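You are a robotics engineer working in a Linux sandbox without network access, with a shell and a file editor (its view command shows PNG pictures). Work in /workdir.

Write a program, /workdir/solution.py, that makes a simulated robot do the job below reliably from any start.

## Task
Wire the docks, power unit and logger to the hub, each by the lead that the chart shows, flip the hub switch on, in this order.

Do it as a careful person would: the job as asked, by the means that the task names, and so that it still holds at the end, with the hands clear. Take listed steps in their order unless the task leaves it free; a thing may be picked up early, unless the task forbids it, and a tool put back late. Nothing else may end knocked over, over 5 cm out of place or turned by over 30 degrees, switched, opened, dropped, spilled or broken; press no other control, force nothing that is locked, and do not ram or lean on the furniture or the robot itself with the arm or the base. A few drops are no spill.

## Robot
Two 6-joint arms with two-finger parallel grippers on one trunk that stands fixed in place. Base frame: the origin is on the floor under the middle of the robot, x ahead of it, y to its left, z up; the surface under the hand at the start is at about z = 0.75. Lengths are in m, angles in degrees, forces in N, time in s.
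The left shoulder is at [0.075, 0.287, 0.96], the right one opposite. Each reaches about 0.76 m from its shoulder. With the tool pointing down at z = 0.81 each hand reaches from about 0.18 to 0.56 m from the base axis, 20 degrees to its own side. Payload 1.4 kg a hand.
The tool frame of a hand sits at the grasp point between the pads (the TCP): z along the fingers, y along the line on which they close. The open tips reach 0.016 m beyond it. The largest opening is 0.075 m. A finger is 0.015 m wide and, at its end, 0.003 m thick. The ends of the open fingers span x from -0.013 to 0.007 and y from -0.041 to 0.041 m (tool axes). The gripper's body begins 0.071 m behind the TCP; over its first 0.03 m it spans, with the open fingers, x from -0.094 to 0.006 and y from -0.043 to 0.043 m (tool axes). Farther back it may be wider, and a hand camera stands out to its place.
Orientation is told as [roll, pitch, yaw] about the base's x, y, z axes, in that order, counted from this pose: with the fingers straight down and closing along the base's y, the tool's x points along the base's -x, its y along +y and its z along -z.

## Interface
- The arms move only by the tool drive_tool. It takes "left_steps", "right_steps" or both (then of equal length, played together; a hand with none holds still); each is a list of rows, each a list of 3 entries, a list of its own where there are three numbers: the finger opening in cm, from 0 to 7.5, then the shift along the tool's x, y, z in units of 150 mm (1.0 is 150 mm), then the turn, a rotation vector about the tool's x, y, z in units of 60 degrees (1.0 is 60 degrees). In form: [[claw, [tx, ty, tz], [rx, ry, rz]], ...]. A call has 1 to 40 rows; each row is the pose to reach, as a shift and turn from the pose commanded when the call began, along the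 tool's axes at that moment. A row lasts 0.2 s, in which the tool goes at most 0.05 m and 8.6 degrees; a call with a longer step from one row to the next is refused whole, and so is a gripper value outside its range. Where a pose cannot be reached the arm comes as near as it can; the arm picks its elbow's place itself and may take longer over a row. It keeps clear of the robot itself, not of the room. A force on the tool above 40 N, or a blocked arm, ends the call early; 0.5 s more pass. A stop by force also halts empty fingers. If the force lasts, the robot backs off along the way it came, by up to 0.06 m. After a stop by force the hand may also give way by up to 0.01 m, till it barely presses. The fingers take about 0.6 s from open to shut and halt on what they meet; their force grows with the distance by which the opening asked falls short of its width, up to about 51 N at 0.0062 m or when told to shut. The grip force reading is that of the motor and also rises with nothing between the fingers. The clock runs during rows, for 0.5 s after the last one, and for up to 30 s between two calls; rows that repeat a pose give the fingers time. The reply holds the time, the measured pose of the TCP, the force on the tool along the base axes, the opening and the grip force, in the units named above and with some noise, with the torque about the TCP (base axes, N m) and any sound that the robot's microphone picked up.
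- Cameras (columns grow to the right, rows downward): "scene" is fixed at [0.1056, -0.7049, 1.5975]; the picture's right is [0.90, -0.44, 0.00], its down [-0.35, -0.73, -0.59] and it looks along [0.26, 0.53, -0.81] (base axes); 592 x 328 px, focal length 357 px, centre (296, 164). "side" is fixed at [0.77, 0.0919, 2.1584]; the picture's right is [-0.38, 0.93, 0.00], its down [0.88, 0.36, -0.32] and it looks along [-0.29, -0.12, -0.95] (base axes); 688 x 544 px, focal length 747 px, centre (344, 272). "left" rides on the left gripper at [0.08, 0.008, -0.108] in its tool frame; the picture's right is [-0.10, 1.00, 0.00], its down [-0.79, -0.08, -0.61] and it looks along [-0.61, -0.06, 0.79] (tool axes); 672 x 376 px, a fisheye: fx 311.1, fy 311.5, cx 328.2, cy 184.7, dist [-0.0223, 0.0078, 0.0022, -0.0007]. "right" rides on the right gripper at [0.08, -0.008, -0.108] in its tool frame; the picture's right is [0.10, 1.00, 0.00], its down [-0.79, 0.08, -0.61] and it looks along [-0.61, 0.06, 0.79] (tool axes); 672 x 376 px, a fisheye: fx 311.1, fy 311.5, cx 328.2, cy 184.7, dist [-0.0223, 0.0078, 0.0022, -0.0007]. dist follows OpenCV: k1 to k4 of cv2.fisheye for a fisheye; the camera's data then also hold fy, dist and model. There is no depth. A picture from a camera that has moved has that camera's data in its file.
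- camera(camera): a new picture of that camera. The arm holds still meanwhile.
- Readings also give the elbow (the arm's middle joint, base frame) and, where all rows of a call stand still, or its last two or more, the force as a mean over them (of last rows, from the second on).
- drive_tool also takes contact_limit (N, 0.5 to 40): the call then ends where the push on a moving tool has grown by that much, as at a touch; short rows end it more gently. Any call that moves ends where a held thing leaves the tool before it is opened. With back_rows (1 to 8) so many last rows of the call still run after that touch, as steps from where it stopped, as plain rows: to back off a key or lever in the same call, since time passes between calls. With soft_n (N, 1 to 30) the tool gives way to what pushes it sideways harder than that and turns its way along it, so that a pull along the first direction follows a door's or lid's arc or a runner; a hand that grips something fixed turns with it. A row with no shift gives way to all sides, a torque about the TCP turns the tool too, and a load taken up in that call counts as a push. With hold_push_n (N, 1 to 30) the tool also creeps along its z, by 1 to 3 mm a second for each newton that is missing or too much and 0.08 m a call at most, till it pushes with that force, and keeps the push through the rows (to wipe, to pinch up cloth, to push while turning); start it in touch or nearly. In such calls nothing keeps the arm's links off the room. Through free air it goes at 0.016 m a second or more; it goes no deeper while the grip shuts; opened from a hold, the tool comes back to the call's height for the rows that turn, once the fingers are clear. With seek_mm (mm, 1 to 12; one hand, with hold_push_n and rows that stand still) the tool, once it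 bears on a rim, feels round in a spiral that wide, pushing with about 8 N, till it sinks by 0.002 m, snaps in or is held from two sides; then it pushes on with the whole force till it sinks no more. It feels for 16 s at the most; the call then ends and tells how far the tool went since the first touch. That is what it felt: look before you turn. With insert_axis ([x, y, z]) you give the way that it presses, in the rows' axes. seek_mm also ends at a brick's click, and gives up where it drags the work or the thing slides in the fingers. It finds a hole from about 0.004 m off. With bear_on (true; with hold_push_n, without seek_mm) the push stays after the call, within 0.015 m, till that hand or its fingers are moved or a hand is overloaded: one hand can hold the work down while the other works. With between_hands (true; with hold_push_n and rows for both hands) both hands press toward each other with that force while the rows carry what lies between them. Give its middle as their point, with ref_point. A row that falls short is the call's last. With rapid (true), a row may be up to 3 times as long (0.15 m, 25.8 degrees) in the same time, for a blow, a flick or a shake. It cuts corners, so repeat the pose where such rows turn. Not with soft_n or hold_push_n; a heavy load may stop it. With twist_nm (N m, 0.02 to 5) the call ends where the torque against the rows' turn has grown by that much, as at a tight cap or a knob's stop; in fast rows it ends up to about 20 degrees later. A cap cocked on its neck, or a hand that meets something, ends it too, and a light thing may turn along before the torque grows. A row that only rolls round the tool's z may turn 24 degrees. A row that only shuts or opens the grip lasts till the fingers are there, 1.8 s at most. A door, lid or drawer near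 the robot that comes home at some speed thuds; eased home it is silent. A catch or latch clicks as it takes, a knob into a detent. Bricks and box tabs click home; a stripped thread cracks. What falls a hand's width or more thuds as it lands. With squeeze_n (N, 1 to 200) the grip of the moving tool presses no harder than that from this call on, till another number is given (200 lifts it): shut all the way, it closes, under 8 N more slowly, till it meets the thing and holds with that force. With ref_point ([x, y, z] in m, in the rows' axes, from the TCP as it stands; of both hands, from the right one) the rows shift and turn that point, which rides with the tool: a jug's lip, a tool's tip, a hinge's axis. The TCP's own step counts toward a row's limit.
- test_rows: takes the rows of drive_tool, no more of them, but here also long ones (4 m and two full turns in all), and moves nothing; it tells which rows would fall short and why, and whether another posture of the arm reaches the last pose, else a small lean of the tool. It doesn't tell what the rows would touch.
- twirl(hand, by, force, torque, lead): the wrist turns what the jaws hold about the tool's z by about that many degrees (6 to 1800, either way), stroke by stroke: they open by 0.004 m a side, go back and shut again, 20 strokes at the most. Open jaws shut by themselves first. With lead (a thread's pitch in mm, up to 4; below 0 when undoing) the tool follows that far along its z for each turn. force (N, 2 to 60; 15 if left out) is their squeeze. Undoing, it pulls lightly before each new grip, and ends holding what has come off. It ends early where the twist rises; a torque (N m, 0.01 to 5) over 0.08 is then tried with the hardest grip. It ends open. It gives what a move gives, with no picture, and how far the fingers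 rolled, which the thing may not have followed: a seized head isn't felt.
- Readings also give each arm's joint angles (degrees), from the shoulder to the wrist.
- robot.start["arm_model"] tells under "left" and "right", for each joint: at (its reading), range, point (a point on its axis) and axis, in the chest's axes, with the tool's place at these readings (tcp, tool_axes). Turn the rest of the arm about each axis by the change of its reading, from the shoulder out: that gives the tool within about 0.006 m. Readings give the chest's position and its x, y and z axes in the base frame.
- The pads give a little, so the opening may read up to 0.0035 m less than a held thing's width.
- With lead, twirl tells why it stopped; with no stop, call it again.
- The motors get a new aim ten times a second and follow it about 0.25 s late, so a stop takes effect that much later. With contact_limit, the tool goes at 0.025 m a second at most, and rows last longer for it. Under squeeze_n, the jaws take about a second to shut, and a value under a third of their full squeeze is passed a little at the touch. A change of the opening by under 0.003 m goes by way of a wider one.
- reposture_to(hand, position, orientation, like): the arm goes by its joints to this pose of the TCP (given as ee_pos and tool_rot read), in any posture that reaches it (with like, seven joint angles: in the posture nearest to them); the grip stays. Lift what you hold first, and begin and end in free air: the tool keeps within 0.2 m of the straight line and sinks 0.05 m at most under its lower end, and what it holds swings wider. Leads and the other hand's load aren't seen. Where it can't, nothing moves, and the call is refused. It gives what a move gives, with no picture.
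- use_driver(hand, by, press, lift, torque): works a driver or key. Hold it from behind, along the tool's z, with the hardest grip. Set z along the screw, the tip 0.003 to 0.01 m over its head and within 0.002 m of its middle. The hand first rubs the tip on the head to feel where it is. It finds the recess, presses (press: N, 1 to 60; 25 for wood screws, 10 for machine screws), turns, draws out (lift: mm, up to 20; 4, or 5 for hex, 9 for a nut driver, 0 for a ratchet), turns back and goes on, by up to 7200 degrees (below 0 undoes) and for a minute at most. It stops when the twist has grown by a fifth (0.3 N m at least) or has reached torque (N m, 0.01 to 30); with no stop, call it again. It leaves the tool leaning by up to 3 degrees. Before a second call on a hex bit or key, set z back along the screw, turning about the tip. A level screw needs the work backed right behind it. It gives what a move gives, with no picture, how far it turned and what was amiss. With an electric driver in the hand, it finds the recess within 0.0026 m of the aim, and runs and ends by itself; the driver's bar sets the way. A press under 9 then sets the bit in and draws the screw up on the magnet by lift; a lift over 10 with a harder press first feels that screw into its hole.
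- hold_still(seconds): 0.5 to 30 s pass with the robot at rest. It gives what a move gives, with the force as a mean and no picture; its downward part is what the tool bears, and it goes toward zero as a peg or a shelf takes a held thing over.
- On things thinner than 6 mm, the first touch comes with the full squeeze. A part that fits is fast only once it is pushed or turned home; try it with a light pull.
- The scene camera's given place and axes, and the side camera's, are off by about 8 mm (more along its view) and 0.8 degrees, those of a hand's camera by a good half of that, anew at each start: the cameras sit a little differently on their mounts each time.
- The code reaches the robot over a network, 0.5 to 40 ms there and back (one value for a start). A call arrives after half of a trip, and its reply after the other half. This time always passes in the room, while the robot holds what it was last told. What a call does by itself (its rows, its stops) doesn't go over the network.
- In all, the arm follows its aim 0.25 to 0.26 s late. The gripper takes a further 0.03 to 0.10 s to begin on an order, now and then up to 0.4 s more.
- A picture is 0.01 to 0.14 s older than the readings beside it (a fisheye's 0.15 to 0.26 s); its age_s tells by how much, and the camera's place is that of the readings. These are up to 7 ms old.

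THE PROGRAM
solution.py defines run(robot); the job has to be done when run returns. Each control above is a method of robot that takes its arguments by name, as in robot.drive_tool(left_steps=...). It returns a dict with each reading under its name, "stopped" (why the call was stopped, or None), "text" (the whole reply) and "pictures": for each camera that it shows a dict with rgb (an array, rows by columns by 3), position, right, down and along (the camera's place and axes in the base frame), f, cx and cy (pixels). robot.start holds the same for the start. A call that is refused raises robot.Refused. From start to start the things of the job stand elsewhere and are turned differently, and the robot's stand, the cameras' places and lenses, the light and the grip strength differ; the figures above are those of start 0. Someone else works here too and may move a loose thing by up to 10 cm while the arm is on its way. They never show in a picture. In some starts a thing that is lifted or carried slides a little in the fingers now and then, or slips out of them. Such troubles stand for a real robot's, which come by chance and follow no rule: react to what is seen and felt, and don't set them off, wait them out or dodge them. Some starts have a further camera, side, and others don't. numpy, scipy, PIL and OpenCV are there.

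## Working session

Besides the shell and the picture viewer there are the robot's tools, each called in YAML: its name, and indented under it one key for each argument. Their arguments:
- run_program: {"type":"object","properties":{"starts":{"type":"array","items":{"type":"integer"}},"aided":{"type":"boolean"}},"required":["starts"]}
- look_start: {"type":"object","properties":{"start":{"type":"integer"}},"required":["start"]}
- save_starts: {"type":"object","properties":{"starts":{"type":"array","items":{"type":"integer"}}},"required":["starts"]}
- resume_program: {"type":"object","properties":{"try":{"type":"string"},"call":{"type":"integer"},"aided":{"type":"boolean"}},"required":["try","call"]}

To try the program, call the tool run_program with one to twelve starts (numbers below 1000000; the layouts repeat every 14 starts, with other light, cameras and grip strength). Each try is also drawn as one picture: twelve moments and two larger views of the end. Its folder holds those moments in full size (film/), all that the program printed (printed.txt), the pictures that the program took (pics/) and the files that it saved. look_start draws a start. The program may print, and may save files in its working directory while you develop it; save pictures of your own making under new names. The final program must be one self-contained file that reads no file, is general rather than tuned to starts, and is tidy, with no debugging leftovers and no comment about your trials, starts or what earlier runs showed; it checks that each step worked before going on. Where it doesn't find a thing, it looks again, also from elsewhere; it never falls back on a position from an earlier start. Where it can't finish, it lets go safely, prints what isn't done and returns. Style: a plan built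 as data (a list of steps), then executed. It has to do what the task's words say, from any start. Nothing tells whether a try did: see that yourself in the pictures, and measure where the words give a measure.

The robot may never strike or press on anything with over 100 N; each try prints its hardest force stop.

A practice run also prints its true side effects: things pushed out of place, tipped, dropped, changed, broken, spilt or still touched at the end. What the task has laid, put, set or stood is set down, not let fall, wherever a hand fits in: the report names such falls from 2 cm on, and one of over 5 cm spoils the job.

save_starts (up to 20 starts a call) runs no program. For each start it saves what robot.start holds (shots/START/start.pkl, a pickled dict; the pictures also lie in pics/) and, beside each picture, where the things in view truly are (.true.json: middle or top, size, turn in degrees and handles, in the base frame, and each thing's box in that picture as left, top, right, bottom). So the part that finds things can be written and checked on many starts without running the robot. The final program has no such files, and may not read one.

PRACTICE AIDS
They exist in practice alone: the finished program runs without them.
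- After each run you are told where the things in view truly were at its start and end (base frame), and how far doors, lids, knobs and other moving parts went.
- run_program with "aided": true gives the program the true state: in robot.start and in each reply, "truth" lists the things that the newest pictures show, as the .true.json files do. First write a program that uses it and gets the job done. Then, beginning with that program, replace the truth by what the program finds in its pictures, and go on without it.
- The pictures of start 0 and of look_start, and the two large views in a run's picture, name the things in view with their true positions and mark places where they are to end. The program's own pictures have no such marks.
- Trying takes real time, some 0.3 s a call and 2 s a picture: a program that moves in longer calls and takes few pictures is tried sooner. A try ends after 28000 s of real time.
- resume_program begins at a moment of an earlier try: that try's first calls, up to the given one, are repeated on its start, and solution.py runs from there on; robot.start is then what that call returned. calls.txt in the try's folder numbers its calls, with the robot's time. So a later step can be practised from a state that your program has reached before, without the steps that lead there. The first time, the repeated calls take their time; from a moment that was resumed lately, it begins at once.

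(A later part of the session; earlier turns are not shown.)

```bash
cd /workdir; cat src/g_job.py
```

```text
# ---------------------------------------------------------------- the job

LEARNING_POSES = [(-0.09, 0.06, 0.18, 0, 12), (-0.04, 0.12, 0.13, -20, 10), (-0.05, 0.1, 0.1, 0, 30),
                  (-0.03, 0.05, 0.09, -40, 35), (0, 0.1, 0.1, -70, 25), (-0.02, 0.05, 0.1, 20, 35),
                  (-0.12, 0.05, 0.12, -10, 15)]
FLEX = 0.00035  # how far the arm yields unseen for each newton that it presses with
# For each try at a socket: the way along which the tip first pushes leads aside, how wide it feels round, the hardest press.
TRIES = [(None, 0.004, 14), (None, 0.006, 14), (X, 0.005, 18), (Y, 0.007, 22), (-X, 0.006, 22)]
PAD_GIVE = 0.001
LEAST_FILL = {**dict.fromkeys(DOCK_Y, 0.2), "black": 0.5, "white": -0.45}
LEAST_SHARPNESS = 0.41


def from_above(sights):
    return -6 * sights[:, 2]


def staleness(sights, used):
    """How much these lines of sight resemble those that were used."""
    return sum(np.exp(-(degrees_between(sights, sight) / 25) ** 2) for sight in used)


def pinched(plug, pose, gap):
    """Where the pads bring a plug that was at this pose in the hand, and which of its axes they close along."""
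    near_metal = (pose.inv() @ PAD)[2] > -0.01  # there a gap that fits the wrong side means that only the metal is held
    misfit = np.abs(gap + PAD_GIVE - plug.size) + (np.abs(pose.R[1, :2]) < 0.45) * (1 if near_metal else 0.0003)
    if misfit.min() > 0.0018:
        raise Trouble(f"the fingers are {1000 * gap:.1f} mm apart, which does not fit the plug")
    side, along = misfit.argmin(), unit(pose.z * [1, 0, 1])
    across = np.copysign(1, pose.R[1, side]) * Y
    return Pose.from_axes(pose @ MIDDLE * [1, 0, 1] + BODY / 2 * along, np.cross(across, along) if side else across, along), side


class Job:
    """The steps of the plan.

    ends lists the plugs that belong into sockets so far. seated holds, for each socket that is done,
    its load and the plug's pose.
    """

    def __init__(self, robot):
        self.rig, self.planner = Rig(robot), None
        self.arms, self.ends, self.seated, self.arches = self.rig.arms, [], {}, {}

    @property
    def holder(self):
        return next((arm for arm in self.arms.values() if arm.load), None)

    def calibrate(self):
        """Lets each hand find the devices from many sides, which tells where the hand truly is."""
        for arm in self.arms.values():
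            arm.rest()
        for hand, arm in self.arms.items():
            side, pictures = SIDE[hand], []
            arm.model.terms[18:21] = arm.other.model.terms[18:21]
            for x, y, z, yaw, lean in LEARNING_POSES:
                arm.travel(Pose([x, side * y, z], tool_axes(side * yaw, lean)))
                pictures.append(arm.look())
                note(hand, pictures[-1].quality, tw(pictures[-1].pose.minus(pictures[-1].guess)))  #D
            for y in (0.05, 0.3):
                arm.travel(arm.viewpoint(np.array([-0.16, side * y, 0]), 0.3, from_above, alone=True)[1])
                pictures.append(arm.look())
            if len(arm.model.sightings) < 4:
                raise Trouble(f"the {hand} camera did not find the devices")
            arm.model.learn_tips(pictures, arm.gap)
            note(hand, len(arm.model.sightings), mm(arm.model.terms[:3]), np.degrees(arm.model.terms[3:12]).round(1), mm(arm.model.terms[18:21]))  #D
            arm.opening = 0.025
            arm.rest()
        self.planner = Planner(self.rig)

    def look_at(self, target, distance, liking):
        options = [(*arm.viewpoint(target, distance, liking, alone=True), arm) for arm in self.arms.values()]
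        _, tool, arm = min(options, key=lambda option: option[0] + 0.5 * option[2].resting)
        if tool is None:
            raise Trouble("no hand can get a view of that place")
        arm.other.rest()
        arm.travel(tool)
        return arm.look()

    def find(self, load, leniency):
        """Looks for the loose plug, first where it is expected; returns its pose and pictures of it."""
        places = [spot for spot in SURVEY if not load.fast or norm(spot - load.far) < CORD + 0.05]
        for spot in [load.spot, *sorted(places, key=lambda spot: norm(spot - load.spot))]:
            above = self.look_at(spot, 0.3, from_above)
            found = search_plugs(load.plug, load.colour, [above], load.may_lie_at, 4)
            note('search', load.colour, mm(spot), above.quality, [(round(s), mm(p @ MIDDLE).round().tolist()) for s, p in found])  #D
            for score, guess in found[:2]:
                if score > (8 if load.colour == "white" else 20) and load.may_lie_at(guess @ MIDDLE):
                    pose, pictures = self.inspect(load, guess, above, leniency)
                    if pictures:
                        return pose, [above, *pictures]
                    load.strike(guess @ MIDDLE, 2)
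                    load.strike(pose @ MIDDLE, 3)
        load.strikes = NOWHERE
        raise Lost(f"the {load.colour} lead's {load.plug.name} plug was not found")

    def trace(self, load, pose, pictures):
        """Notes the course of a lead that stands in a socket and has its loose plug at this pose."""
        if load.fast:
            self.rig.lead = trace_lead(slack_lead(pose @ CORD_END, -pose.z, load.far, Z), load.colour, pictures)[3:]

    def inspect(self, load, pose, above, leniency):
        """Takes a close look at what may be the plug. Returns its pose, and two pictures if it is."""
        ray, pictures, convincing, spurned = unit(pose @ MIDDLE - above.pose.p), [above], None, []
        kinds = (USB_A, USB_C) if load.colour in DOCK_Y and not load.fast else (load.plug,)
        least_fill = LEAST_FILL[load.colour] - 3 * leniency
        pose = pose.shifted(ray * max((pose @ MIDDLE)[2] - 0.015, 0) / max(-ray[2], 0.3))
        self.trace(load, pose, pictures)

        def framed(picture):
            return picture.sees(picture.project(pose @ (1.3 * load.plug.corners)), norm(pose.p - picture.pose.p)).mean() > 0.9

        def aslant(sights):
            apart = sum(np.minimum(degrees_between(sights, pose.p - picture.pose.p), 40) / 12 for picture in pictures + spurned)
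            steep = np.minimum(-sights[:, 2], 0.65 if pictures else 1)
            return apart + 5 * steep - 1.5 * np.abs(sights @ pose.z) - np.maximum(sights[:, 1], 0)

        def along_ray(spots):
            return load.may_lie_at(spots) & (norm(np.cross(spots - above.pose.p, ray)) < 0.025)

        for _ in range(3):
            pictures = [picture for picture in pictures if framed(picture)][-1:]
            pictures.append(self.look_at(pose @ MIDDLE, 0.2, aslant))
            starts = [pose] + [pose for _, pose in search_plugs(load.plug, load.colour, pictures, along_ray, 1)]
            views = [View(picture, load.colour, starts[-1] @ MIDDLE) for picture in pictures]
            fits = [(*fit_resting(plug, views, starts), plug) for plug in kinds]
            pose, _, plug = max(fits, key=lambda fit: fit[1])
            fill, sharpness = np.transpose([view.agreement(plug, pose) for view in views])
            note('inspect', plug.name, desc(pose), [round(f[1]) for f in fits], np.round([fill, sharpness], 2).T.tolist(), pictures[-1].quality)  #D
            show('inspect', views, plug, pose, starts[-1])  #D
            if not load.may_lie_at(pose @ MIDDLE):
                break
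            if framed(pictures[-1]) and (fill[-1] < least_fill or sharpness[-1] < LEAST_SHARPNESS - leniency):
                if convincing is None:
                    break
                pose, convincing, spurned = convincing, None, [pictures.pop()]
            elif framed(pictures[-1]) and sharpness[-1] > 0.57:
                convincing = pose
            if sum(map(framed, pictures)) == 2 and fill[0] > least_fill - 0.4 and sharpness[0] > LEAST_SHARPNESS - 0.07 - leniency:
                return pose, pictures if plug is load.plug else None
        return pose, None

    def pick(self, load, leniency):
        plug = load.plug
        pose, pictures = self.find(load, leniency)
        load.twist, load.far = 0.0, load.far if load.fast else None
        load.follow(pose)
        load.socket = max(load.sockets, key=lambda socket: norm(SOCKETS[socket] - load.far))
        self.trace(load, pose, pictures)
        move = self.planner.plan(load, pose, pictures=pictures[1:])
        if not move:
            raise Lost(f"the {load.colour} plug lies where no hand can take it")
        arm, grip = move["arm"], pose.inv() @ move["tool"]
        arm.other.rest()
        arm.opening = move["width"] + move["play"]
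        arm.travel(above_table(move["tool"], arm.opening).backed(STAND_OFF))
        arm.failures.append((arm.model.joints(move["tool"]), 25))
        load.strike(pose @ MIDDLE, 1)
        views = [View(picture, load.colour, pose @ MIDDLE, slack=slack)
                 for picture, slack in zip([*pictures[1:], arm.look()], (0.0015, 0.001, 0.0003))]
        pose = fit_plug(plug, views, pose, [0.0015, 0.0015, 0.0015, 4, 4, 8], resting(plug))[0]
        fill, sharpness = views[-1].agreement(plug, pose)
        note('pregrasp', desc(pose), np.round([fill, sharpness], 2), 'grip slant', degrees_between(grip.z, Z).round(), mm(grip @ PAD), mm(arm.opening), 'roll', np.degrees(np.arcsin((pose @ grip).y[2])).round())  #D
        show('pregrasp', views, plug, pose, pose)  #D
        if fill < LEAST_FILL[load.colour] - 0.5 or sharpness < LEAST_SHARPNESS - 0.1 - leniency:
            raise Trouble(f"the {load.colour} plug is no longer where it was")
        wide, tool = (above_table(pose @ grip, opening) for opening in (arm.opening, move["width"] + SNUG))
        arm.settle(wide.backed(0.015), 0.0015, tries=3)
        arm.settle(wide.backed(0.004), 0.0015, 0.5, tries=1)
        if norm(wide.p - tool.p) > 0.0008:
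            arm.drive([arm.model.joints(wide) + arm.sag])
            arm.grip(move["width"] + SNUG)
        if (tool @ FINGERTIP)[2] < 0.008:
            arm.drive([arm.pressing(tool.backed(-0.002), FINGERTIP, -force * Z) + arm.sag for force in (0, 1, 2)])
        else:
            arm.settle(tool, shake=0.5, tries=1)
        note('at grasp', tw(arm.pose.minus(tool)))  #D
        gap = arm.grip(0)
        note('gap', mm(gap))  #D
        load.pose, arm.load = pinched(plug, tool.inv() @ pose, gap)[0], load
        load.doubt, load.suspect, load.moves, load.strikes = 2.2, False, 0, load.strikes[:-1]
        arm.failures.pop()
        arm.slide(tool.backed(STAND_OFF))

    def fit_in_hand(self, arm, views, may_turn):
        """The plug's pose in the hand. It seldom slides and hardly ever turns, so these need strong evidence."""
        load, fits = arm.load, []
        guess, side = pinched(load.plug, load.pose, arm.gap)
        cases = [(guess, 0.001 * load.doubt, 1.6 * load.doubt, 0), (guess, 0.0045, 3, 12)]
        cases += [(guess, 0.005, 18, 18), (guess, 0.005, 18, 18), (guess @ END_FOR_END, 0.003, 12, 30)] * may_turn
        for start, slide, turn, handicap in cases:
            loose = np.arange(3) != side
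            pose, score = fit_plug(load.plug, views, start, np.concatenate([np.where(loose, slide, 0.0004), np.where(loose, 1.5, turn)]))
            fits.append((score - handicap * (len(views) / 2) ** 0.5, pose))
        pose = max(fits, key=lambda fit: fit[0])[1]
        agreement = np.array([view.agreement(load.plug, pose) for view in views[-2:]])  #D
        note('measure', arm.hand, mm(arm.gap), mm(pose @ MIDDLE - load.pose @ MIDDLE), np.degrees(pose.minus(load.pose)[3:]).round(1), 'slant', degrees_between(pose.z, Z).round(), [round(f[0]) for f in fits], agreement.round(2).tolist(), [v.picture.quality for v in views[-2:]])  #D
        show('measure', views[-2:], load.plug, pose, guess)  #D
        return pose

    def measure(self, arm, sights=None):
        """Finds how the plug sits in the hand, by both hands' cameras, and returns their pictures.

        sights is given where the other hand watches from the side. Only then can a turn be told,
        and a great change is looked at from a second side before it is believed.
        """
        load, views = arm.load, []
        while True:
            pictures = [arm.look(), arm.other.look()]
            views += [View(picture, load.colour, load.pose @ MIDDLE, pictures[0].tool, slack, in_hand=True)
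                      for picture, slack in zip(pictures, (0.0003, 0.0013))]
            pose = self.fit_in_hand(arm, views, may_turn=sights is not None)
            if sights is None or len(views) > 2 or pose.angle_to(load.pose) < 10 and norm(pose.p - load.pose.p) < 0.005:
                load.pose, load.doubt = pose, 1
                return pictures
            self.watch(arm, sights)

    def locate(self, load, pictures, slacks):
        """Where the plug in hand is on the bench, by the pictures that measured it."""
        pose = pictures[0].tool @ load.pose
        views = [View(picture, load.colour, pose @ MIDDLE, slack=slack, in_hand=True) for picture, slack in zip(pictures, slacks)]
        return fit_plug(load.plug, views, pose, [0.0012, 0.0012, 0.0012, 1, 1, 1])[0]

    def hand_over(self, giver, step):
        load, taker, grips = giver.load, giver.other, step["grips"]
        plug, width = load.plug, float(grip_gap(load.plug, grips[0]))
        tool = step["place"] @ load.pose.inv()
        if giver.nearness(giver.model.joints(tool)) > 1 + giver.nearness(giver.model.joints(tool), alone=True):
            taker.rest()
        giver.travel(tool)
        taker.opening = width + PLAY
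        taker.travel((giver.pose @ load.pose @ grips[step["station"]]).backed(STAND_OFF))
        pictures = self.measure(giver)
        pose, load.suspect = self.locate(load, pictures, (0.001, 0.0001)), True
        costs = squeeze(hands_apart(plug, load.pose.inv(), grips)) + step["onward"]
        note('handover', costs.round(1), step['station'])  #D
        if not costs.min() < step["onward"][step["station"]] + 12:
            raise Trouble("there is no room on the plug for the other hand")
        grip = grips[costs.argmin()]
        tool = taker.pose @ pictures[1].tool.inv() @ pose @ grip
        taker.failures.append((taker.model.joints(tool), 25))
        taker.settle(tool.backed(0.025), 0.0012, tries=3)
        taker.settle(tool, 0.001, 0.5, tries=2)
        glance(self.rig, 'meet')  #D
        taken = pinched(plug, grip.inv(), taker.grip(0))[0]
        note('taken', mm(taker.gap), tw(taker.pose.minus(tool)))  #D
        taker.failures.pop()
        leaving = giver.pose.backed(STAND_OFF)
        load.pose, load.doubt, load.suspect = taken, 1.7, False
        giver.load, taker.load = None, load
        giver.grip(giver.gap + PLAY)
        giver.slide(leaving)
        self.measure(taker)
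        giver.back_off()

    def in_plain_view(self, colour, points, sights):
        """For each line of sight, the share of the points that are not hidden and have nothing of this colour behind them."""
        alike = self.rig.boxes[[colour in paints for paints in self.rig.paints]]
        return 1 - np.mean([hidden(point - 0.012 * sights, point - sights, self.rig.boxes)
< truncated lines 260-449 >
... arm.gap)[0], load
            self.lay_out(arm)
        return load

    def lay_out(self, arm):
        """Lifts the lead until it hangs, so that its far end comes down in the open, well away from the socket."""
        load, socket = arm.load, SOCKETS[arm.load.socket]
        aside = np.sqrt(0.24 ** 2 - (socket[0] + 0.14) ** 2)
        far = min((np.array([-0.14, socket[1] + side * aside, 0]) for side in (1, -1)),
                  key=lambda far: norm(far - load.far) + (abs(far[1]) > 0.33))
        turns = Rotation.random(4000, random_state=RANDOM).as_matrix()
        plugs = Pose(far + 0.3 * Z + 0.06 * turns[..., 2], turns)
        tools = plugs @ load.pose.inv()
        costs = (self.planner.hold_cost(arm, tools) + 3 * np.maximum(-plugs.z[:, 2], 0) + 2 * tools.z[:, 2]
                 - 2 * plugs.z @ unit(socket - far) + 0.005 * np.abs(arm.model.joints(tools) - arm.q).max(-1))
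        note('lay out', mm(load.far), mm(far), round(costs.min(), 1), plugs.z[costs.argmin()].round(2))  #D
        if np.isfinite(costs.min()):
            arm.other.rest()
            arm.travel(tools[costs.argmin()])
            self.rig.call("hold_still", seconds=1.5)
            glance(self.rig, 'hanging')  #D
            load.far, load.twist = far, 0.0

    def lay_down(self, arm):
        """Sets the plug down in front of the hub, so that a loose lead lies straight and well within the table's edge."""
        load, count = arm.load, 3000
        tools = Pose(RANDOM.uniform([-0.17, -0.3, 0], [-0.09, 0.3, 0], (count, 3)),
                     tool_axes(RANDOM.uniform(-180, 180, count), RANDOM.uniform(-35, 50, count)))
        tools = above_table(tools.shifted((0.007 - (tools @ load.pose @ load.plug.corners)[..., 2].min(1))[:, None] * Z), arm.gap + PLAY)
        plugs = tools @ load.pose
        costs = (self.planner.hold_cost_near(arm, tools, arm.gap + PLAY) + load.strain(plugs.shifted(0.04 * Z))
                 + 3 * np.abs(plugs.z[:, 2]) + 2 * dot(plugs.z, unit(load.far - plugs.p)) + 5 * norm(tools.p - arm.pose.p))
        if not load.fast:
            tails = plugs @ (-CORD * Z)
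            costs += 5 * norm(tails - load.far) + 60 * norm(np.maximum(np.abs(tails[:, :2] + [0.12, 0]) - [0.04, 0.42], 0))
        tool = tools[costs.argmin()]
        note('lay down', desc(plugs[costs.argmin()]), round(costs.min(), 1))  #D
        if not np.isfinite(costs.min()):
            raise Trouble(f"there is no place to set the {load.colour} plug down")
        arm.other.rest()
        arm.travel(tool.backed(STAND_OFF))
        arm.slide(tool)
        arm.load = None
        arm.grip(arm.gap + PLAY)
        arm.slide(tool.backed(STAND_OFF))

    def get_clear(self):
        """After trouble: opens the empty hands, and takes both away from what they are near."""
        for arm in sorted(self.arms.values(), key=lambda arm: arm.load is not None):
            if arm.load and arm.grip(0) < 0.001:
                arm.load = None
            if not arm.load and arm.opening < 0.005:
                arm.grip(min(max(arm.gap + PLAY, 0.02), OPEN))
            ways = [arm.pose.backed(0.05), arm.pose.shifted(0.04 * Z), arm.pose.backed(0.02)][bool(arm.load):]
            for way in ways if arm.nearness(arm.q) > 3 else []:
                with suppress(Trouble):
                    if arm.model.room(way) > 1:
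                        arm.slide(way)
                        break

    def empty_hands(self):
        """Sets down what a hand holds."""
        for _ in range(3):
            self.get_clear()
            with suppress(Trouble):
                return self.holder and self.lay_down(self.holder)

    def advance(self, arm, setbacks):
        """Takes the plug in hand one move nearer to its socket. One that sits badly is set down, to be picked up anew."""
        load = arm.load
        fits = np.abs(arm.gap + PAD_GIVE - load.plug.size).min() < 0.0018 and load.moves < 9 and setbacks < 4
        load.moves += 1
        if fits and load.suspect:
            load.suspect, load.doubt, sights = False, 2, []
            self.watch(arm, sights)
            self.measure(arm, sights)
        move = fits and self.planner.plan(load, arm.pose @ load.pose, arm)
        if not move:
            self.lay_down(arm)
        elif move["passes"]:
            self.hand_over(arm, move["passes"][0])
        else:
            self.insert(arm, move["seat"])

    def plug_in(self, load, leniency):
        """Brings one end of a lead into its socket, trying again after trouble."""
        setbacks = picks = searches = 0
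        while load.socket not in self.seated:
            if setbacks > 7 or not self.holder and (picks == 5 or searches > (not load.fast)):
                raise Trouble(f"the {load.colour} plug did not get into the socket {load.socket}")
            try:
                if self.holder:
                    self.advance(self.holder, setbacks)
                    continue
                setbacks, picks = 0, picks + 1
                self.pick(load, leniency + 0.05 * searches)
                way = load.far - SOCKETS[load.socket]
                if not load.fast and (load.handled or norm(way) < 0.17 or way[0] > 0):
                    self.lay_out(self.holder)
                load.handled = True
            except Trouble as trouble:
                note('TROUBLE', trouble)  #D
                glance(self.rig, 'trouble')  #D
                self.get_clear()
                setbacks, searches = setbacks + 1, searches + isinstance(trouble, Lost)

    def sureness(self, socket):
        """How well a plug is seen in this socket: above zero it seems to be there."""
        (load, seat), seen, sharpness = self.seated[socket], [], []
        points = seat.p + np.array([[0.004], [0.014], [0.024]]) * Z

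        def plainly(sights):
            return (4 * self.in_plain_view(load.colour, points, sights) - 5 * np.maximum(-sights[:, 2] - 0.6, 0)
                    - 3 * staleness(sights, seen))

        while len(seen) < 2 and not np.sum(sharpness) > 0.6:
            picture = self.look_at(points[1], 0.22, plainly)
            seen.append(points[1] - picture.pose.p)
            view = View(picture, load.colour, points[1] + 0.02 * unit(-seen[-1]))
            sharpness.append(view.agreement(load.plug, seat)[1])
            note('seated?', socket, np.round(sharpness, 2), np.round(view.agreement(load.plug, seat)[0], 2))  #D
            show('sure', [view], load.plug, seat, seat)  #D
        return np.mean(sharpness) - (0.37 if load.colour == "white" else 0.45)

    def press_home(self, socket):
        """Grips the plug in this socket and presses it. Returns whether it had come out, or was loose."""
        arm = self.take_seated(socket)
        if not arm:
            self.forget(socket)
            return True
        tool = arm.model.tool(arm.aim_q - arm.sag)
        said = arm.drive([arm.pressing(tool.shifted(-0.00025 * force * Z), PAD, -force * Z) + arm.sag
                          for force in (3, 6, 10, 13, 13, 13)], pressing=True)
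        self.release(arm)
        return "snap" in said

    def check_plugs(self):
        """Accounts for the plugs that were heard to come out, by trying the doubtful ones: ill seen, small, or near the noise."""
        sureness = {socket: self.sureness(socket) - 0.1 * (load.plug is USB_C) + 0.8 * min(norm(seat.p - self.rig.popped_at), 0.25)
                    for socket, (load, seat) in self.seated.items() if self.rig.pops}
        note('sureness', {s: round(v, 2) for s, v in sureness.items()}) if sureness else 0  #D
        for socket in sorted(sureness, key=sureness.get)[:self.rig.pops + 5]:
            try:
                if self.rig.pops and self.press_home(socket):
                    self.rig.pops -= 1
            except Trouble as trouble:
                note('TROUBLE', trouble)  #D
                self.get_clear()
                if self.sureness(socket) < -0.03:
                    self.forget(socket)
                    self.rig.pops -= 1
        self.rig.pops = 0

    def next_load(self, undone, failures):
        """The plug to see to next. After every other failure that is the lead's other one, even if it is in its socket."""
        ends = [end for end in undone if end[0] == undone[0][0]]
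        colour, plug, _ = ends[failures % len(ends)]
        load = Load(self.rig, colour, plug, [socket for _, kind, socket in ends if kind is plug])
        for socket, (mate, seat) in self.seated.items():
            if mate.colour == colour and failures % 2:
                return self.unplug(socket)
            if mate.colour == colour:
                load.spot, load.far, load.fast = (SOCKETS[load.socket] if mate.fast else mate.far) * [1, 1, 0], seat @ CORD_END, True
        load.handled = failures > 0
        return load

    def wire(self, colour, *ends):
        """Joins two sockets by a lead."""
        self.ends += [(colour, plug, socket) for plug, socket in ends]
        self.mend()

    def mend(self):
        """Puts in every plug that is due and is not in its socket, including those that come out meanwhile."""
        failures = 0
        for _ in range(16):
            try:
                self.check_plugs()
                undone = [end for end in self.ends if end[2] not in self.seated]
                if not undone:
                    return
                note('-----', *[getattr(a, 'name', a) for a in undone[0]], failures > 0)  #D
                self.plug_in(self.next_load(undone, failures), 0.04 * (failures > 1))
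                failures = 0
                for arm in self.arms.values():
                    arm.failures.clear()
                save_state(self)  #D
            except Trouble as trouble:
                note('STUCK', trouble)  #D
                failures += 1
                self.empty_hands()
                if self.holder or failures > 5:
                    raise
        raise Trouble("plugs keep coming out")

    def find_knob(self, seen):
        """The middle of the top of the switch's knob. seen lists the lines of sight along which it was hidden."""
        target = KNOB_ON - KNOB_TRAVEL / 2
        picture = self.look_at(target, 0.2, lambda sights: 4 * sights @ [0.5, 0, -0.85] - 3 * staleness(sights, seen))
        spots = KNOB_ON + 0.001 * np.array([[x, y, 0] for x in range(-19, 7) for y in range(-4, 5)])
        inside = RANDOM.uniform([-0.0065, -0.007, -0.013], [0.0065, 0.007, 0], (400, 3))
        match = picture.sample(picture.project(spots[:, None] + inside), picture.likeness("orange")).mean(1)
        note('knob', mm(spots[match.argmax()]), match.max().round(2), picture.quality)  #D
        if match.max() < 0.45 - 0.06 * len(seen):
            seen.append(target - picture.pose.p)
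            raise Trouble("the switch was not seen")
        return spots[match.argmax()]

    def slide_knob(self, knob, way, force):
        """Takes the knob between two fingers and slides it this far along x."""
        turns = tool_axes(RANDOM.uniform(-12, 12, 300), RANDOM.uniform(25, 50, 300))
        tools, opening = Pose(knob + 0.001 * Z - turns @ PAD, turns), KNOB[4] - KNOB[1] + 0.01
        costs = {arm: self.planner.hold_cost_near(arm, tools, opening) + np.abs(tools.y[:, 0]) * 20
                 + arm.crowding(arm.model.joints(tools.shifted(way * X))) for arm in self.arms.values()}
        arm = min(costs, key=lambda arm: costs[arm].min())
        tool = tools[costs[arm].argmin()]
        note('slide', arm.hand, costs[arm].min().round(1), tool.z.round(2))  #D
        if not np.isfinite(costs[arm].min()):
            raise Trouble("no hand can get at the switch")
        arm.other.rest()
        arm.opening = opening
        arm.travel(tool.backed(STAND_OFF))
        arm.settle(tool.backed(0.02), 0.0015, tries=3)
        arm.settle(tool, 0.0015, 0.5, tries=2)
        if arm.grip(0) < 0.008:
            raise Trouble("the fingers missed the switch")
        ahead = np.sign(way) * X
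        arm.drive([arm.pressing(tool.shifted(share * (way * X + 0.002 * ahead)), PAD, share ** 0.5 * force * ahead) + arm.sag
                   for share in (0.1, 0.25, 0.4, 0.55, 0.7, 0.85, 1, 1)], pressing=True)
        note('slid', mm(arm.gap), tw(arm.pose.minus(tool)), arm.reading('force'))  #D
        glance(self.rig, 'switch')  #D
        self.release(arm)

    def set_switch(self, goal):
        """Slides the knob until it is seen at this end of its travel."""
        slides, seen = 0, []
        while slides < 5 and len(seen) < 5:
            try:
                knob = self.find_knob(seen)
                way = goal[0] - knob[0]
                if way * np.sign(goal[0] - KNOB_ON[0] + KNOB_TRAVEL[0] / 2) < (0.0018 if slides < 2 else 0.0035):
                    return
                slides += 1
                self.slide_knob(knob, way, 2 + 2 * slides)
            except Trouble as trouble:
                note('TROUBLE', trouble)  #D
                self.get_clear()
        raise Trouble("the switch could not be set")

    def switch_on(self):
        """Ends with the switch on and the hands clear. If that pulls a plug out, it is put back with the switch off."""
        for _ in range(3):
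            self.withdraw()
            self.mend()
            self.set_switch(KNOB_ON)
            self.withdraw()
            if not self.rig.pops:
                return
            self.set_switch(KNOB_ON - KNOB_TRAVEL)
        raise Trouble("plugs keep coming out")

    def withdraw(self):
        """Takes both hands, empty, out of the way."""
        self.empty_hands()
        for arm in [*self.arms.values()] * 3:
            with suppress(Trouble):
                arm.rest()

    def let_go_safely(self):
        """Ends a job that cannot be finished: sets down or lets go of what is held, and withdraws."""
        with suppress(Trouble):
            self.empty_hands()
            if self.holder:
                self.holder.grip(OPEN / 2)
                self.holder.load = None
            self.withdraw()


PLAN = [
    ("calibrate",),
    ("wire", "yellow", (USB_A, "2"), (USB_C, "yellow dock")),
    ("wire", "green", (USB_A, "3"), (USB_C, "green dock")),
    ("wire", "red", (USB_A, "1"), (USB_C, "red dock")),
    ("wire", "blue", (USB_A, "4"), (USB_C, "blue dock")),
    ("wire", "black", (BARREL, "POWER"), (BARREL, "power unit")),
    ("wire", "white", (USB_B, "DATA"), (USB_B, "logger")),
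    ("switch_on",),
]


def run(robot):
    job = Job(robot)
    for index, (step, *arguments) in enumerate(PLAN):
        try:
            getattr(job, step)(*arguments)
        except Trouble as trouble:
            job.let_go_safely()
            print(f"Stopped: {trouble}. Not done:", ", ".join(" ".join(left[:2]) for left in PLAN[index:]))
            print("Sockets still empty:", ", ".join(socket for socket in SOCKETS if socket not in job.seated) or "none")
            return
    print("All six leads snapped in at both ends, and the switch is on.")
```

```bash
cd /workdir; cp -r src bak/src_6; sed -n 255,452p src/g_job.py
```

```text
    def in_plain_view(self, colour, points, sights):
        """For each line of sight, the share of the points that are not hidden and have nothing of this colour behind them."""
        alike = self.rig.boxes[[colour in paints for paints in self.rig.paints]]
        return 1 - np.mean([hidden(point - 0.012 * sights, point - sights, self.rig.boxes)
                            | hidden(point + 0.015 * sights, point + sights, alike) for point in points], 0)

    def watch(self, arm, sights):
        """Lets the other hand look from the side at the plug in this one, along a new line of sight that is added to sights."""
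        load, watcher = arm.load, arm.other
        points = arm.pose @ load.pose @ np.outer([0.01, -0.002, -0.014], Z)
        leads = np.vstack([self.rig.lead[3:], self.rig.cords])

        def sideways(lines):
            crossed = np.exp(-(degrees_between(lines[:, None], points[1] - leads).min(1) / 12) ** 2)
            return (4 * np.minimum(np.abs(lines @ arm.pose.y), 0.8) - 6 * np.maximum(np.abs(lines[:, 2] + 0.42) - 0.15, 0)
                    + 3 * self.in_plain_view(load.colour, points, lines) - 2 * staleness(lines, sights) - crossed)

        cost, tool = watcher.viewpoint(points[0], 0.225, sideways, alone=False)
        note('watch', round(cost, 1), 'twist', round(load.twist), unit(points[0] - tool @ LENS).round(2), watcher.risk(watcher.model.joints(tool)).round(1))  #D
        if tool is None:
            raise Trouble("the other hand cannot get a view of the plug")
        watcher.travel(tool)
        sights.append(points[0] - tool @ LENS)
        glance(self.rig, 'hover')  #D

    def aim_at(self, arm, seat, sights):
        """Measures the plug against its socket. Returns the tool's pose with the tip at the mouth, and the tip in the tool's frame."""
        load = arm.load
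        for _ in range(3):
            before, pictures = load.pose, self.measure(arm, sights)
            corners = pictures[0].tool @ load.pose @ load.plug.corners
            slacks = [0.0002 if centre_on_mouth(picture, load.socket, corners) else slack
                      for picture, slack in zip(pictures, (0.0004, 0.0008))]
            carried = arm.pose.inv() @ self.locate(load, pictures, slacks)
            tool, tip = seat.backed(load.plug.tip[2]) @ carried.inv(), carried @ load.plug.tip
            note('aim', slacks, *[getattr(p, 'mouth', None) for p in pictures], 'refit', mm(arm.pose @ tip - pictures[0].tool @ load.pose @ load.plug.tip), 'off', mm(arm.pose @ tip - seat.p))  #D
            if before.angle_to(load.pose) < 6:
                break
            if self.planner.seating(arm, load.plug, seat, Pose.join([load.pose.inv()])) > 12:
                raise Trouble(f"the {load.colour} plug has turned in the fingers")
            arm.settle(tool.shifted(0.012 * Z), point=tip, tries=1)
        return tool, tip

    def insert(self, arm, seat):
        load, sights = arm.load, []
        tool = seat.backed(load.plug.tip[2]) @ load.pose.inv()
        descent = arm.model.joints(tool.shifted([0.05 * Z, 0 * Z]))
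        if (arm.nearness(descent) - arm.nearness(descent, alone=True)).max() > 1:
            arm.other.rest()
        arm.travel(tool.shifted(0.045 * Z))
        arm.settle(tool.shifted(0.012 * Z), tries=1)
        for attempt, (sweep, width, hardest) in enumerate(TRIES):
            if attempt % 2 == 0:
                self.watch(arm, sights)
            tool, tip = self.aim_at(arm, seat, sights)
            if sweep is not None:
                way = tool.shifted([0.012 * (Z - sweep), 0.002 * Z - 0.012 * sweep, 0.002 * Z + 0.012 * sweep])
                arm.drive(arm.model.joints(way) + arm.sag, 0.006)
            if self.press(arm, tool, tip, width, hardest):
                return self.let_go(arm, seat)
            arm.settle(tool.shifted(0.01 * Z), point=tip, tries=1)
        arm.failures.append((arm.q, 25))
        raise Trouble(f"the {load.colour} plug did not go into the socket {load.socket}")

    def press(self, arm, tool, tip, width, hardest):
        """Presses the plug's tip down from this pose. Returns whether it snapped in.

        If need be the tip feels round for the socket. A plug that jams on its way in is let align itself
        in a light grip, and is then rocked.
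        """
        load, length = arm.load, arm.load.plug.tip[2]

        def pushing(depth, force, aside=0 * X, tilt=0 * X):
            pose = tool.turned(spin(tilt), tip).shifted(width * aside - depth * Z)
            return arm.pressing(pose, tip, 1.5 * aside - force * Z) + arm.sag

        def sunk(force):
            way = tool @ tip - arm.pose @ tip
            return way[2] - FLEX * force if norm(way[:2]) < 0.0035 + width else -1

        def home(way):
            said = arm.drive(way + [pushing(0.005, 4), pushing(0.006, 6)], pressing=True)
            note(name, mm(arm.pose @ tip - tool @ tip), 'snap' in said, arm.reading('force'))  #D
            for force in range(10, hardest + 1, 4):
                if "snap" in said or "blocked" in said or sunk(force - 4) < (-0.0005 if force == 10 else 0.0005):
                    break
                said = arm.drive([pushing(length, force)] * 2, pressing=True)
                note('home', force, mm(arm.pose @ tip - tool @ tip), 'snap' in said, arm.reading('force'))  #D
            return "snap" in said

        radii = np.concatenate([np.linspace(0.3, 1.1, round(4200 * width)), [0.6, 0.3]])
        spiral = about(Z, RANDOM.uniform(0, 360) + 51.0 * np.arange(len(radii))) @ X * radii[:, None]
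        straight = [pushing(depth, force) for depth, force in ((0, 0), (0.002, 0), (0.003, 1), (0.004, 2))]
        arm.settle(tool.shifted(0.003 * Z), 0.0007, point=tip)
        name = 'press'  #D
        if home(straight):
            return True
        name = 'wiggle'  #D
        if home([pushing(0.004, 2, aside) for aside in spiral]):
            return True
        arm.drive([pushing(0.005, 2)] * 2, pressing=True)
        note('relaxed', mm(sunk(2)))  #D
        if sunk(2) > 0.002:
            arm.drive([arm.q + arm.sag] * 2)
            arm.grip(0, rows=5, squeeze_n=3)
            arm.grip(0, rows=5, squeeze_n=200)
            tilts = 0.07 * about(Z, 60.0 * np.arange(12)) @ X + 0.04 * np.cos(2.4 * np.arange(12))[:, None] * Z
            said = arm.drive([pushing(0.7 * length, 6)] + [pushing(length, 11, tilt=tilt) for tilt in tilts], pressing=True)
            note('rocked', mm(arm.pose @ tip - tool @ tip), 'snap' in said, mm(arm.gap))  #D
            name = 'again'  #D
            if "snap" in said or home([]):
                return True
        show('missed', [View(a.look(), arm.load.colour, tool @ tip) for a in (arm, arm.other)], arm.load.plug, arm.pose @ arm.load.pose, tool)  #D
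        load.doubt = 2
        arm.drive(straight[1::-1] + [pushing(-0.005, -2)])
        return False

    def let_go(self, arm, seat):
        """Leaves the plug in its socket."""
        load = arm.load
        load.follow(seat)
        self.seated[load.socket], arm.load = (load, seat), None
        if load.fast:
            self.arches[load.colour], self.rig.lead = self.rig.lead[::2], NOWHERE
        self.note_obstacles()
        self.release(arm)
        glance(self.rig, 'done')  #D

    @staticmethod
    def release(arm):
        """Stops pressing, opens the fingers and draws them out."""
        arm.drive([arm.q + arm.sag] * 2)
        leaving = arm.pose.backed(0.04)
        arm.grip(arm.gap + 0.01)
        arm.slide(leaving)
        if arm.nearness(arm.model.joints(leaving.backed(0.1))) > 1:
            arm.other.rest()
        arm.back_off()

    def note_obstacles(self):
        rig, plugs = self.rig, self.seated.values()
        rig.boxes = np.vstack([FIXTURES] + [[*seat.p[:2] - load.plug.size / 2, 0, *seat.p[:2] + load.plug.size / 2, seat.p[2] - CORD_END[2]]
                                            for load, seat in plugs])
        rig.paints = FIXTURE_PAINT + [[load.colour] for load, _ in plugs]
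        rig.cords = np.vstack([NOWHERE, *self.arches.values()])
        rig.spans = np.array([rig.spans[0]] + [[seat @ CORD_END for load, seat in plugs if load.colour == colour] for colour in self.arches])

    def forget(self, socket):
        """Notes that this socket is empty again."""
        self.arches.pop(self.seated.pop(socket)[0].colour, None)
        self.note_obstacles()

    def take_seated(self, socket):
        """Grips the plug in this socket, in such a way that it can be pressed home. Returns the arm, or None if no plug is there."""
        (load, seat), grips = self.seated[socket], self.planner.grips
        costs = {arm: self.planner.seating(arm, load.plug, seat, grips) + weakness(load.plug, grips) for arm in self.arms.values()}
        arm = min(costs, key=lambda arm: costs[arm].min())
        if not np.isfinite(costs[arm].min()):
            raise Trouble(f"no hand can take the plug in the socket {socket}")
        grip = grips[np.unravel_index(costs[arm].argmin(), costs[arm].shape)]
        tool = seat @ grip
        note('unplug', socket, arm.hand, round(costs[arm].min(), 1))  #D
        arm.other.rest()
        arm.opening = float(grip_gap(load.plug, grip)) + PLAY
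        arm.travel(tool.backed(STAND_OFF))
        arm.failures.append((arm.model.joints(tool), 25))
        show('take', [View(arm.look(), load.colour, seat.p)], load.plug, seat, seat)  #D
        arm.look()
        arm.settle(tool.backed(0.025), 0.0012, tries=3)
        arm.settle(tool, 0.001, 0.5, tries=2)
        note('gap in socket', mm(arm.grip(0)))  #D
        if arm.grip(0) < 0.002:
            self.release(arm)
            return None
        pinched(load.plug, grip.inv(), arm.gap)
        arm.failures.pop()
        return arm

    def unplug(self, socket):
        """Takes a plug out of its socket again, and returns it as a load."""
        (seated, seat), arm, pops = self.seated[socket], self.take_seated(socket), self.rig.pops
        load = Load(self.rig, seated.colour, seated.plug, [socket])
        if arm:
            tool = arm.model.tool(arm.aim_q - arm.sag)
            arm.drive([arm.pressing(tool.shifted(height * Z), PAD, force * Z) + arm.sag
                       for height, force in ((0.001, 3), (0.003, 6), (0.006, 8), (0.012, 8), (0.025, 6), (0.04, 0))])
            glance(self.rig, 'unplugged')  #D
            if self.rig.pops == pops and arm.gap < 0.002:
                raise Trouble(f"the fingers slid off the plug in the socket {socket}")
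            self.rig.pops = max(self.rig.pops - 1, pops)
        self.forget(socket)
        load.spot, load.far, load.handled = seat.p * [1, 1, 0], seated.far, True
        if arm:
            load.pose, arm.load = pinched(load.plug, tool.inv() @ seat, arm.gap)[0], load
            self.lay_out(arm)
        return load
```

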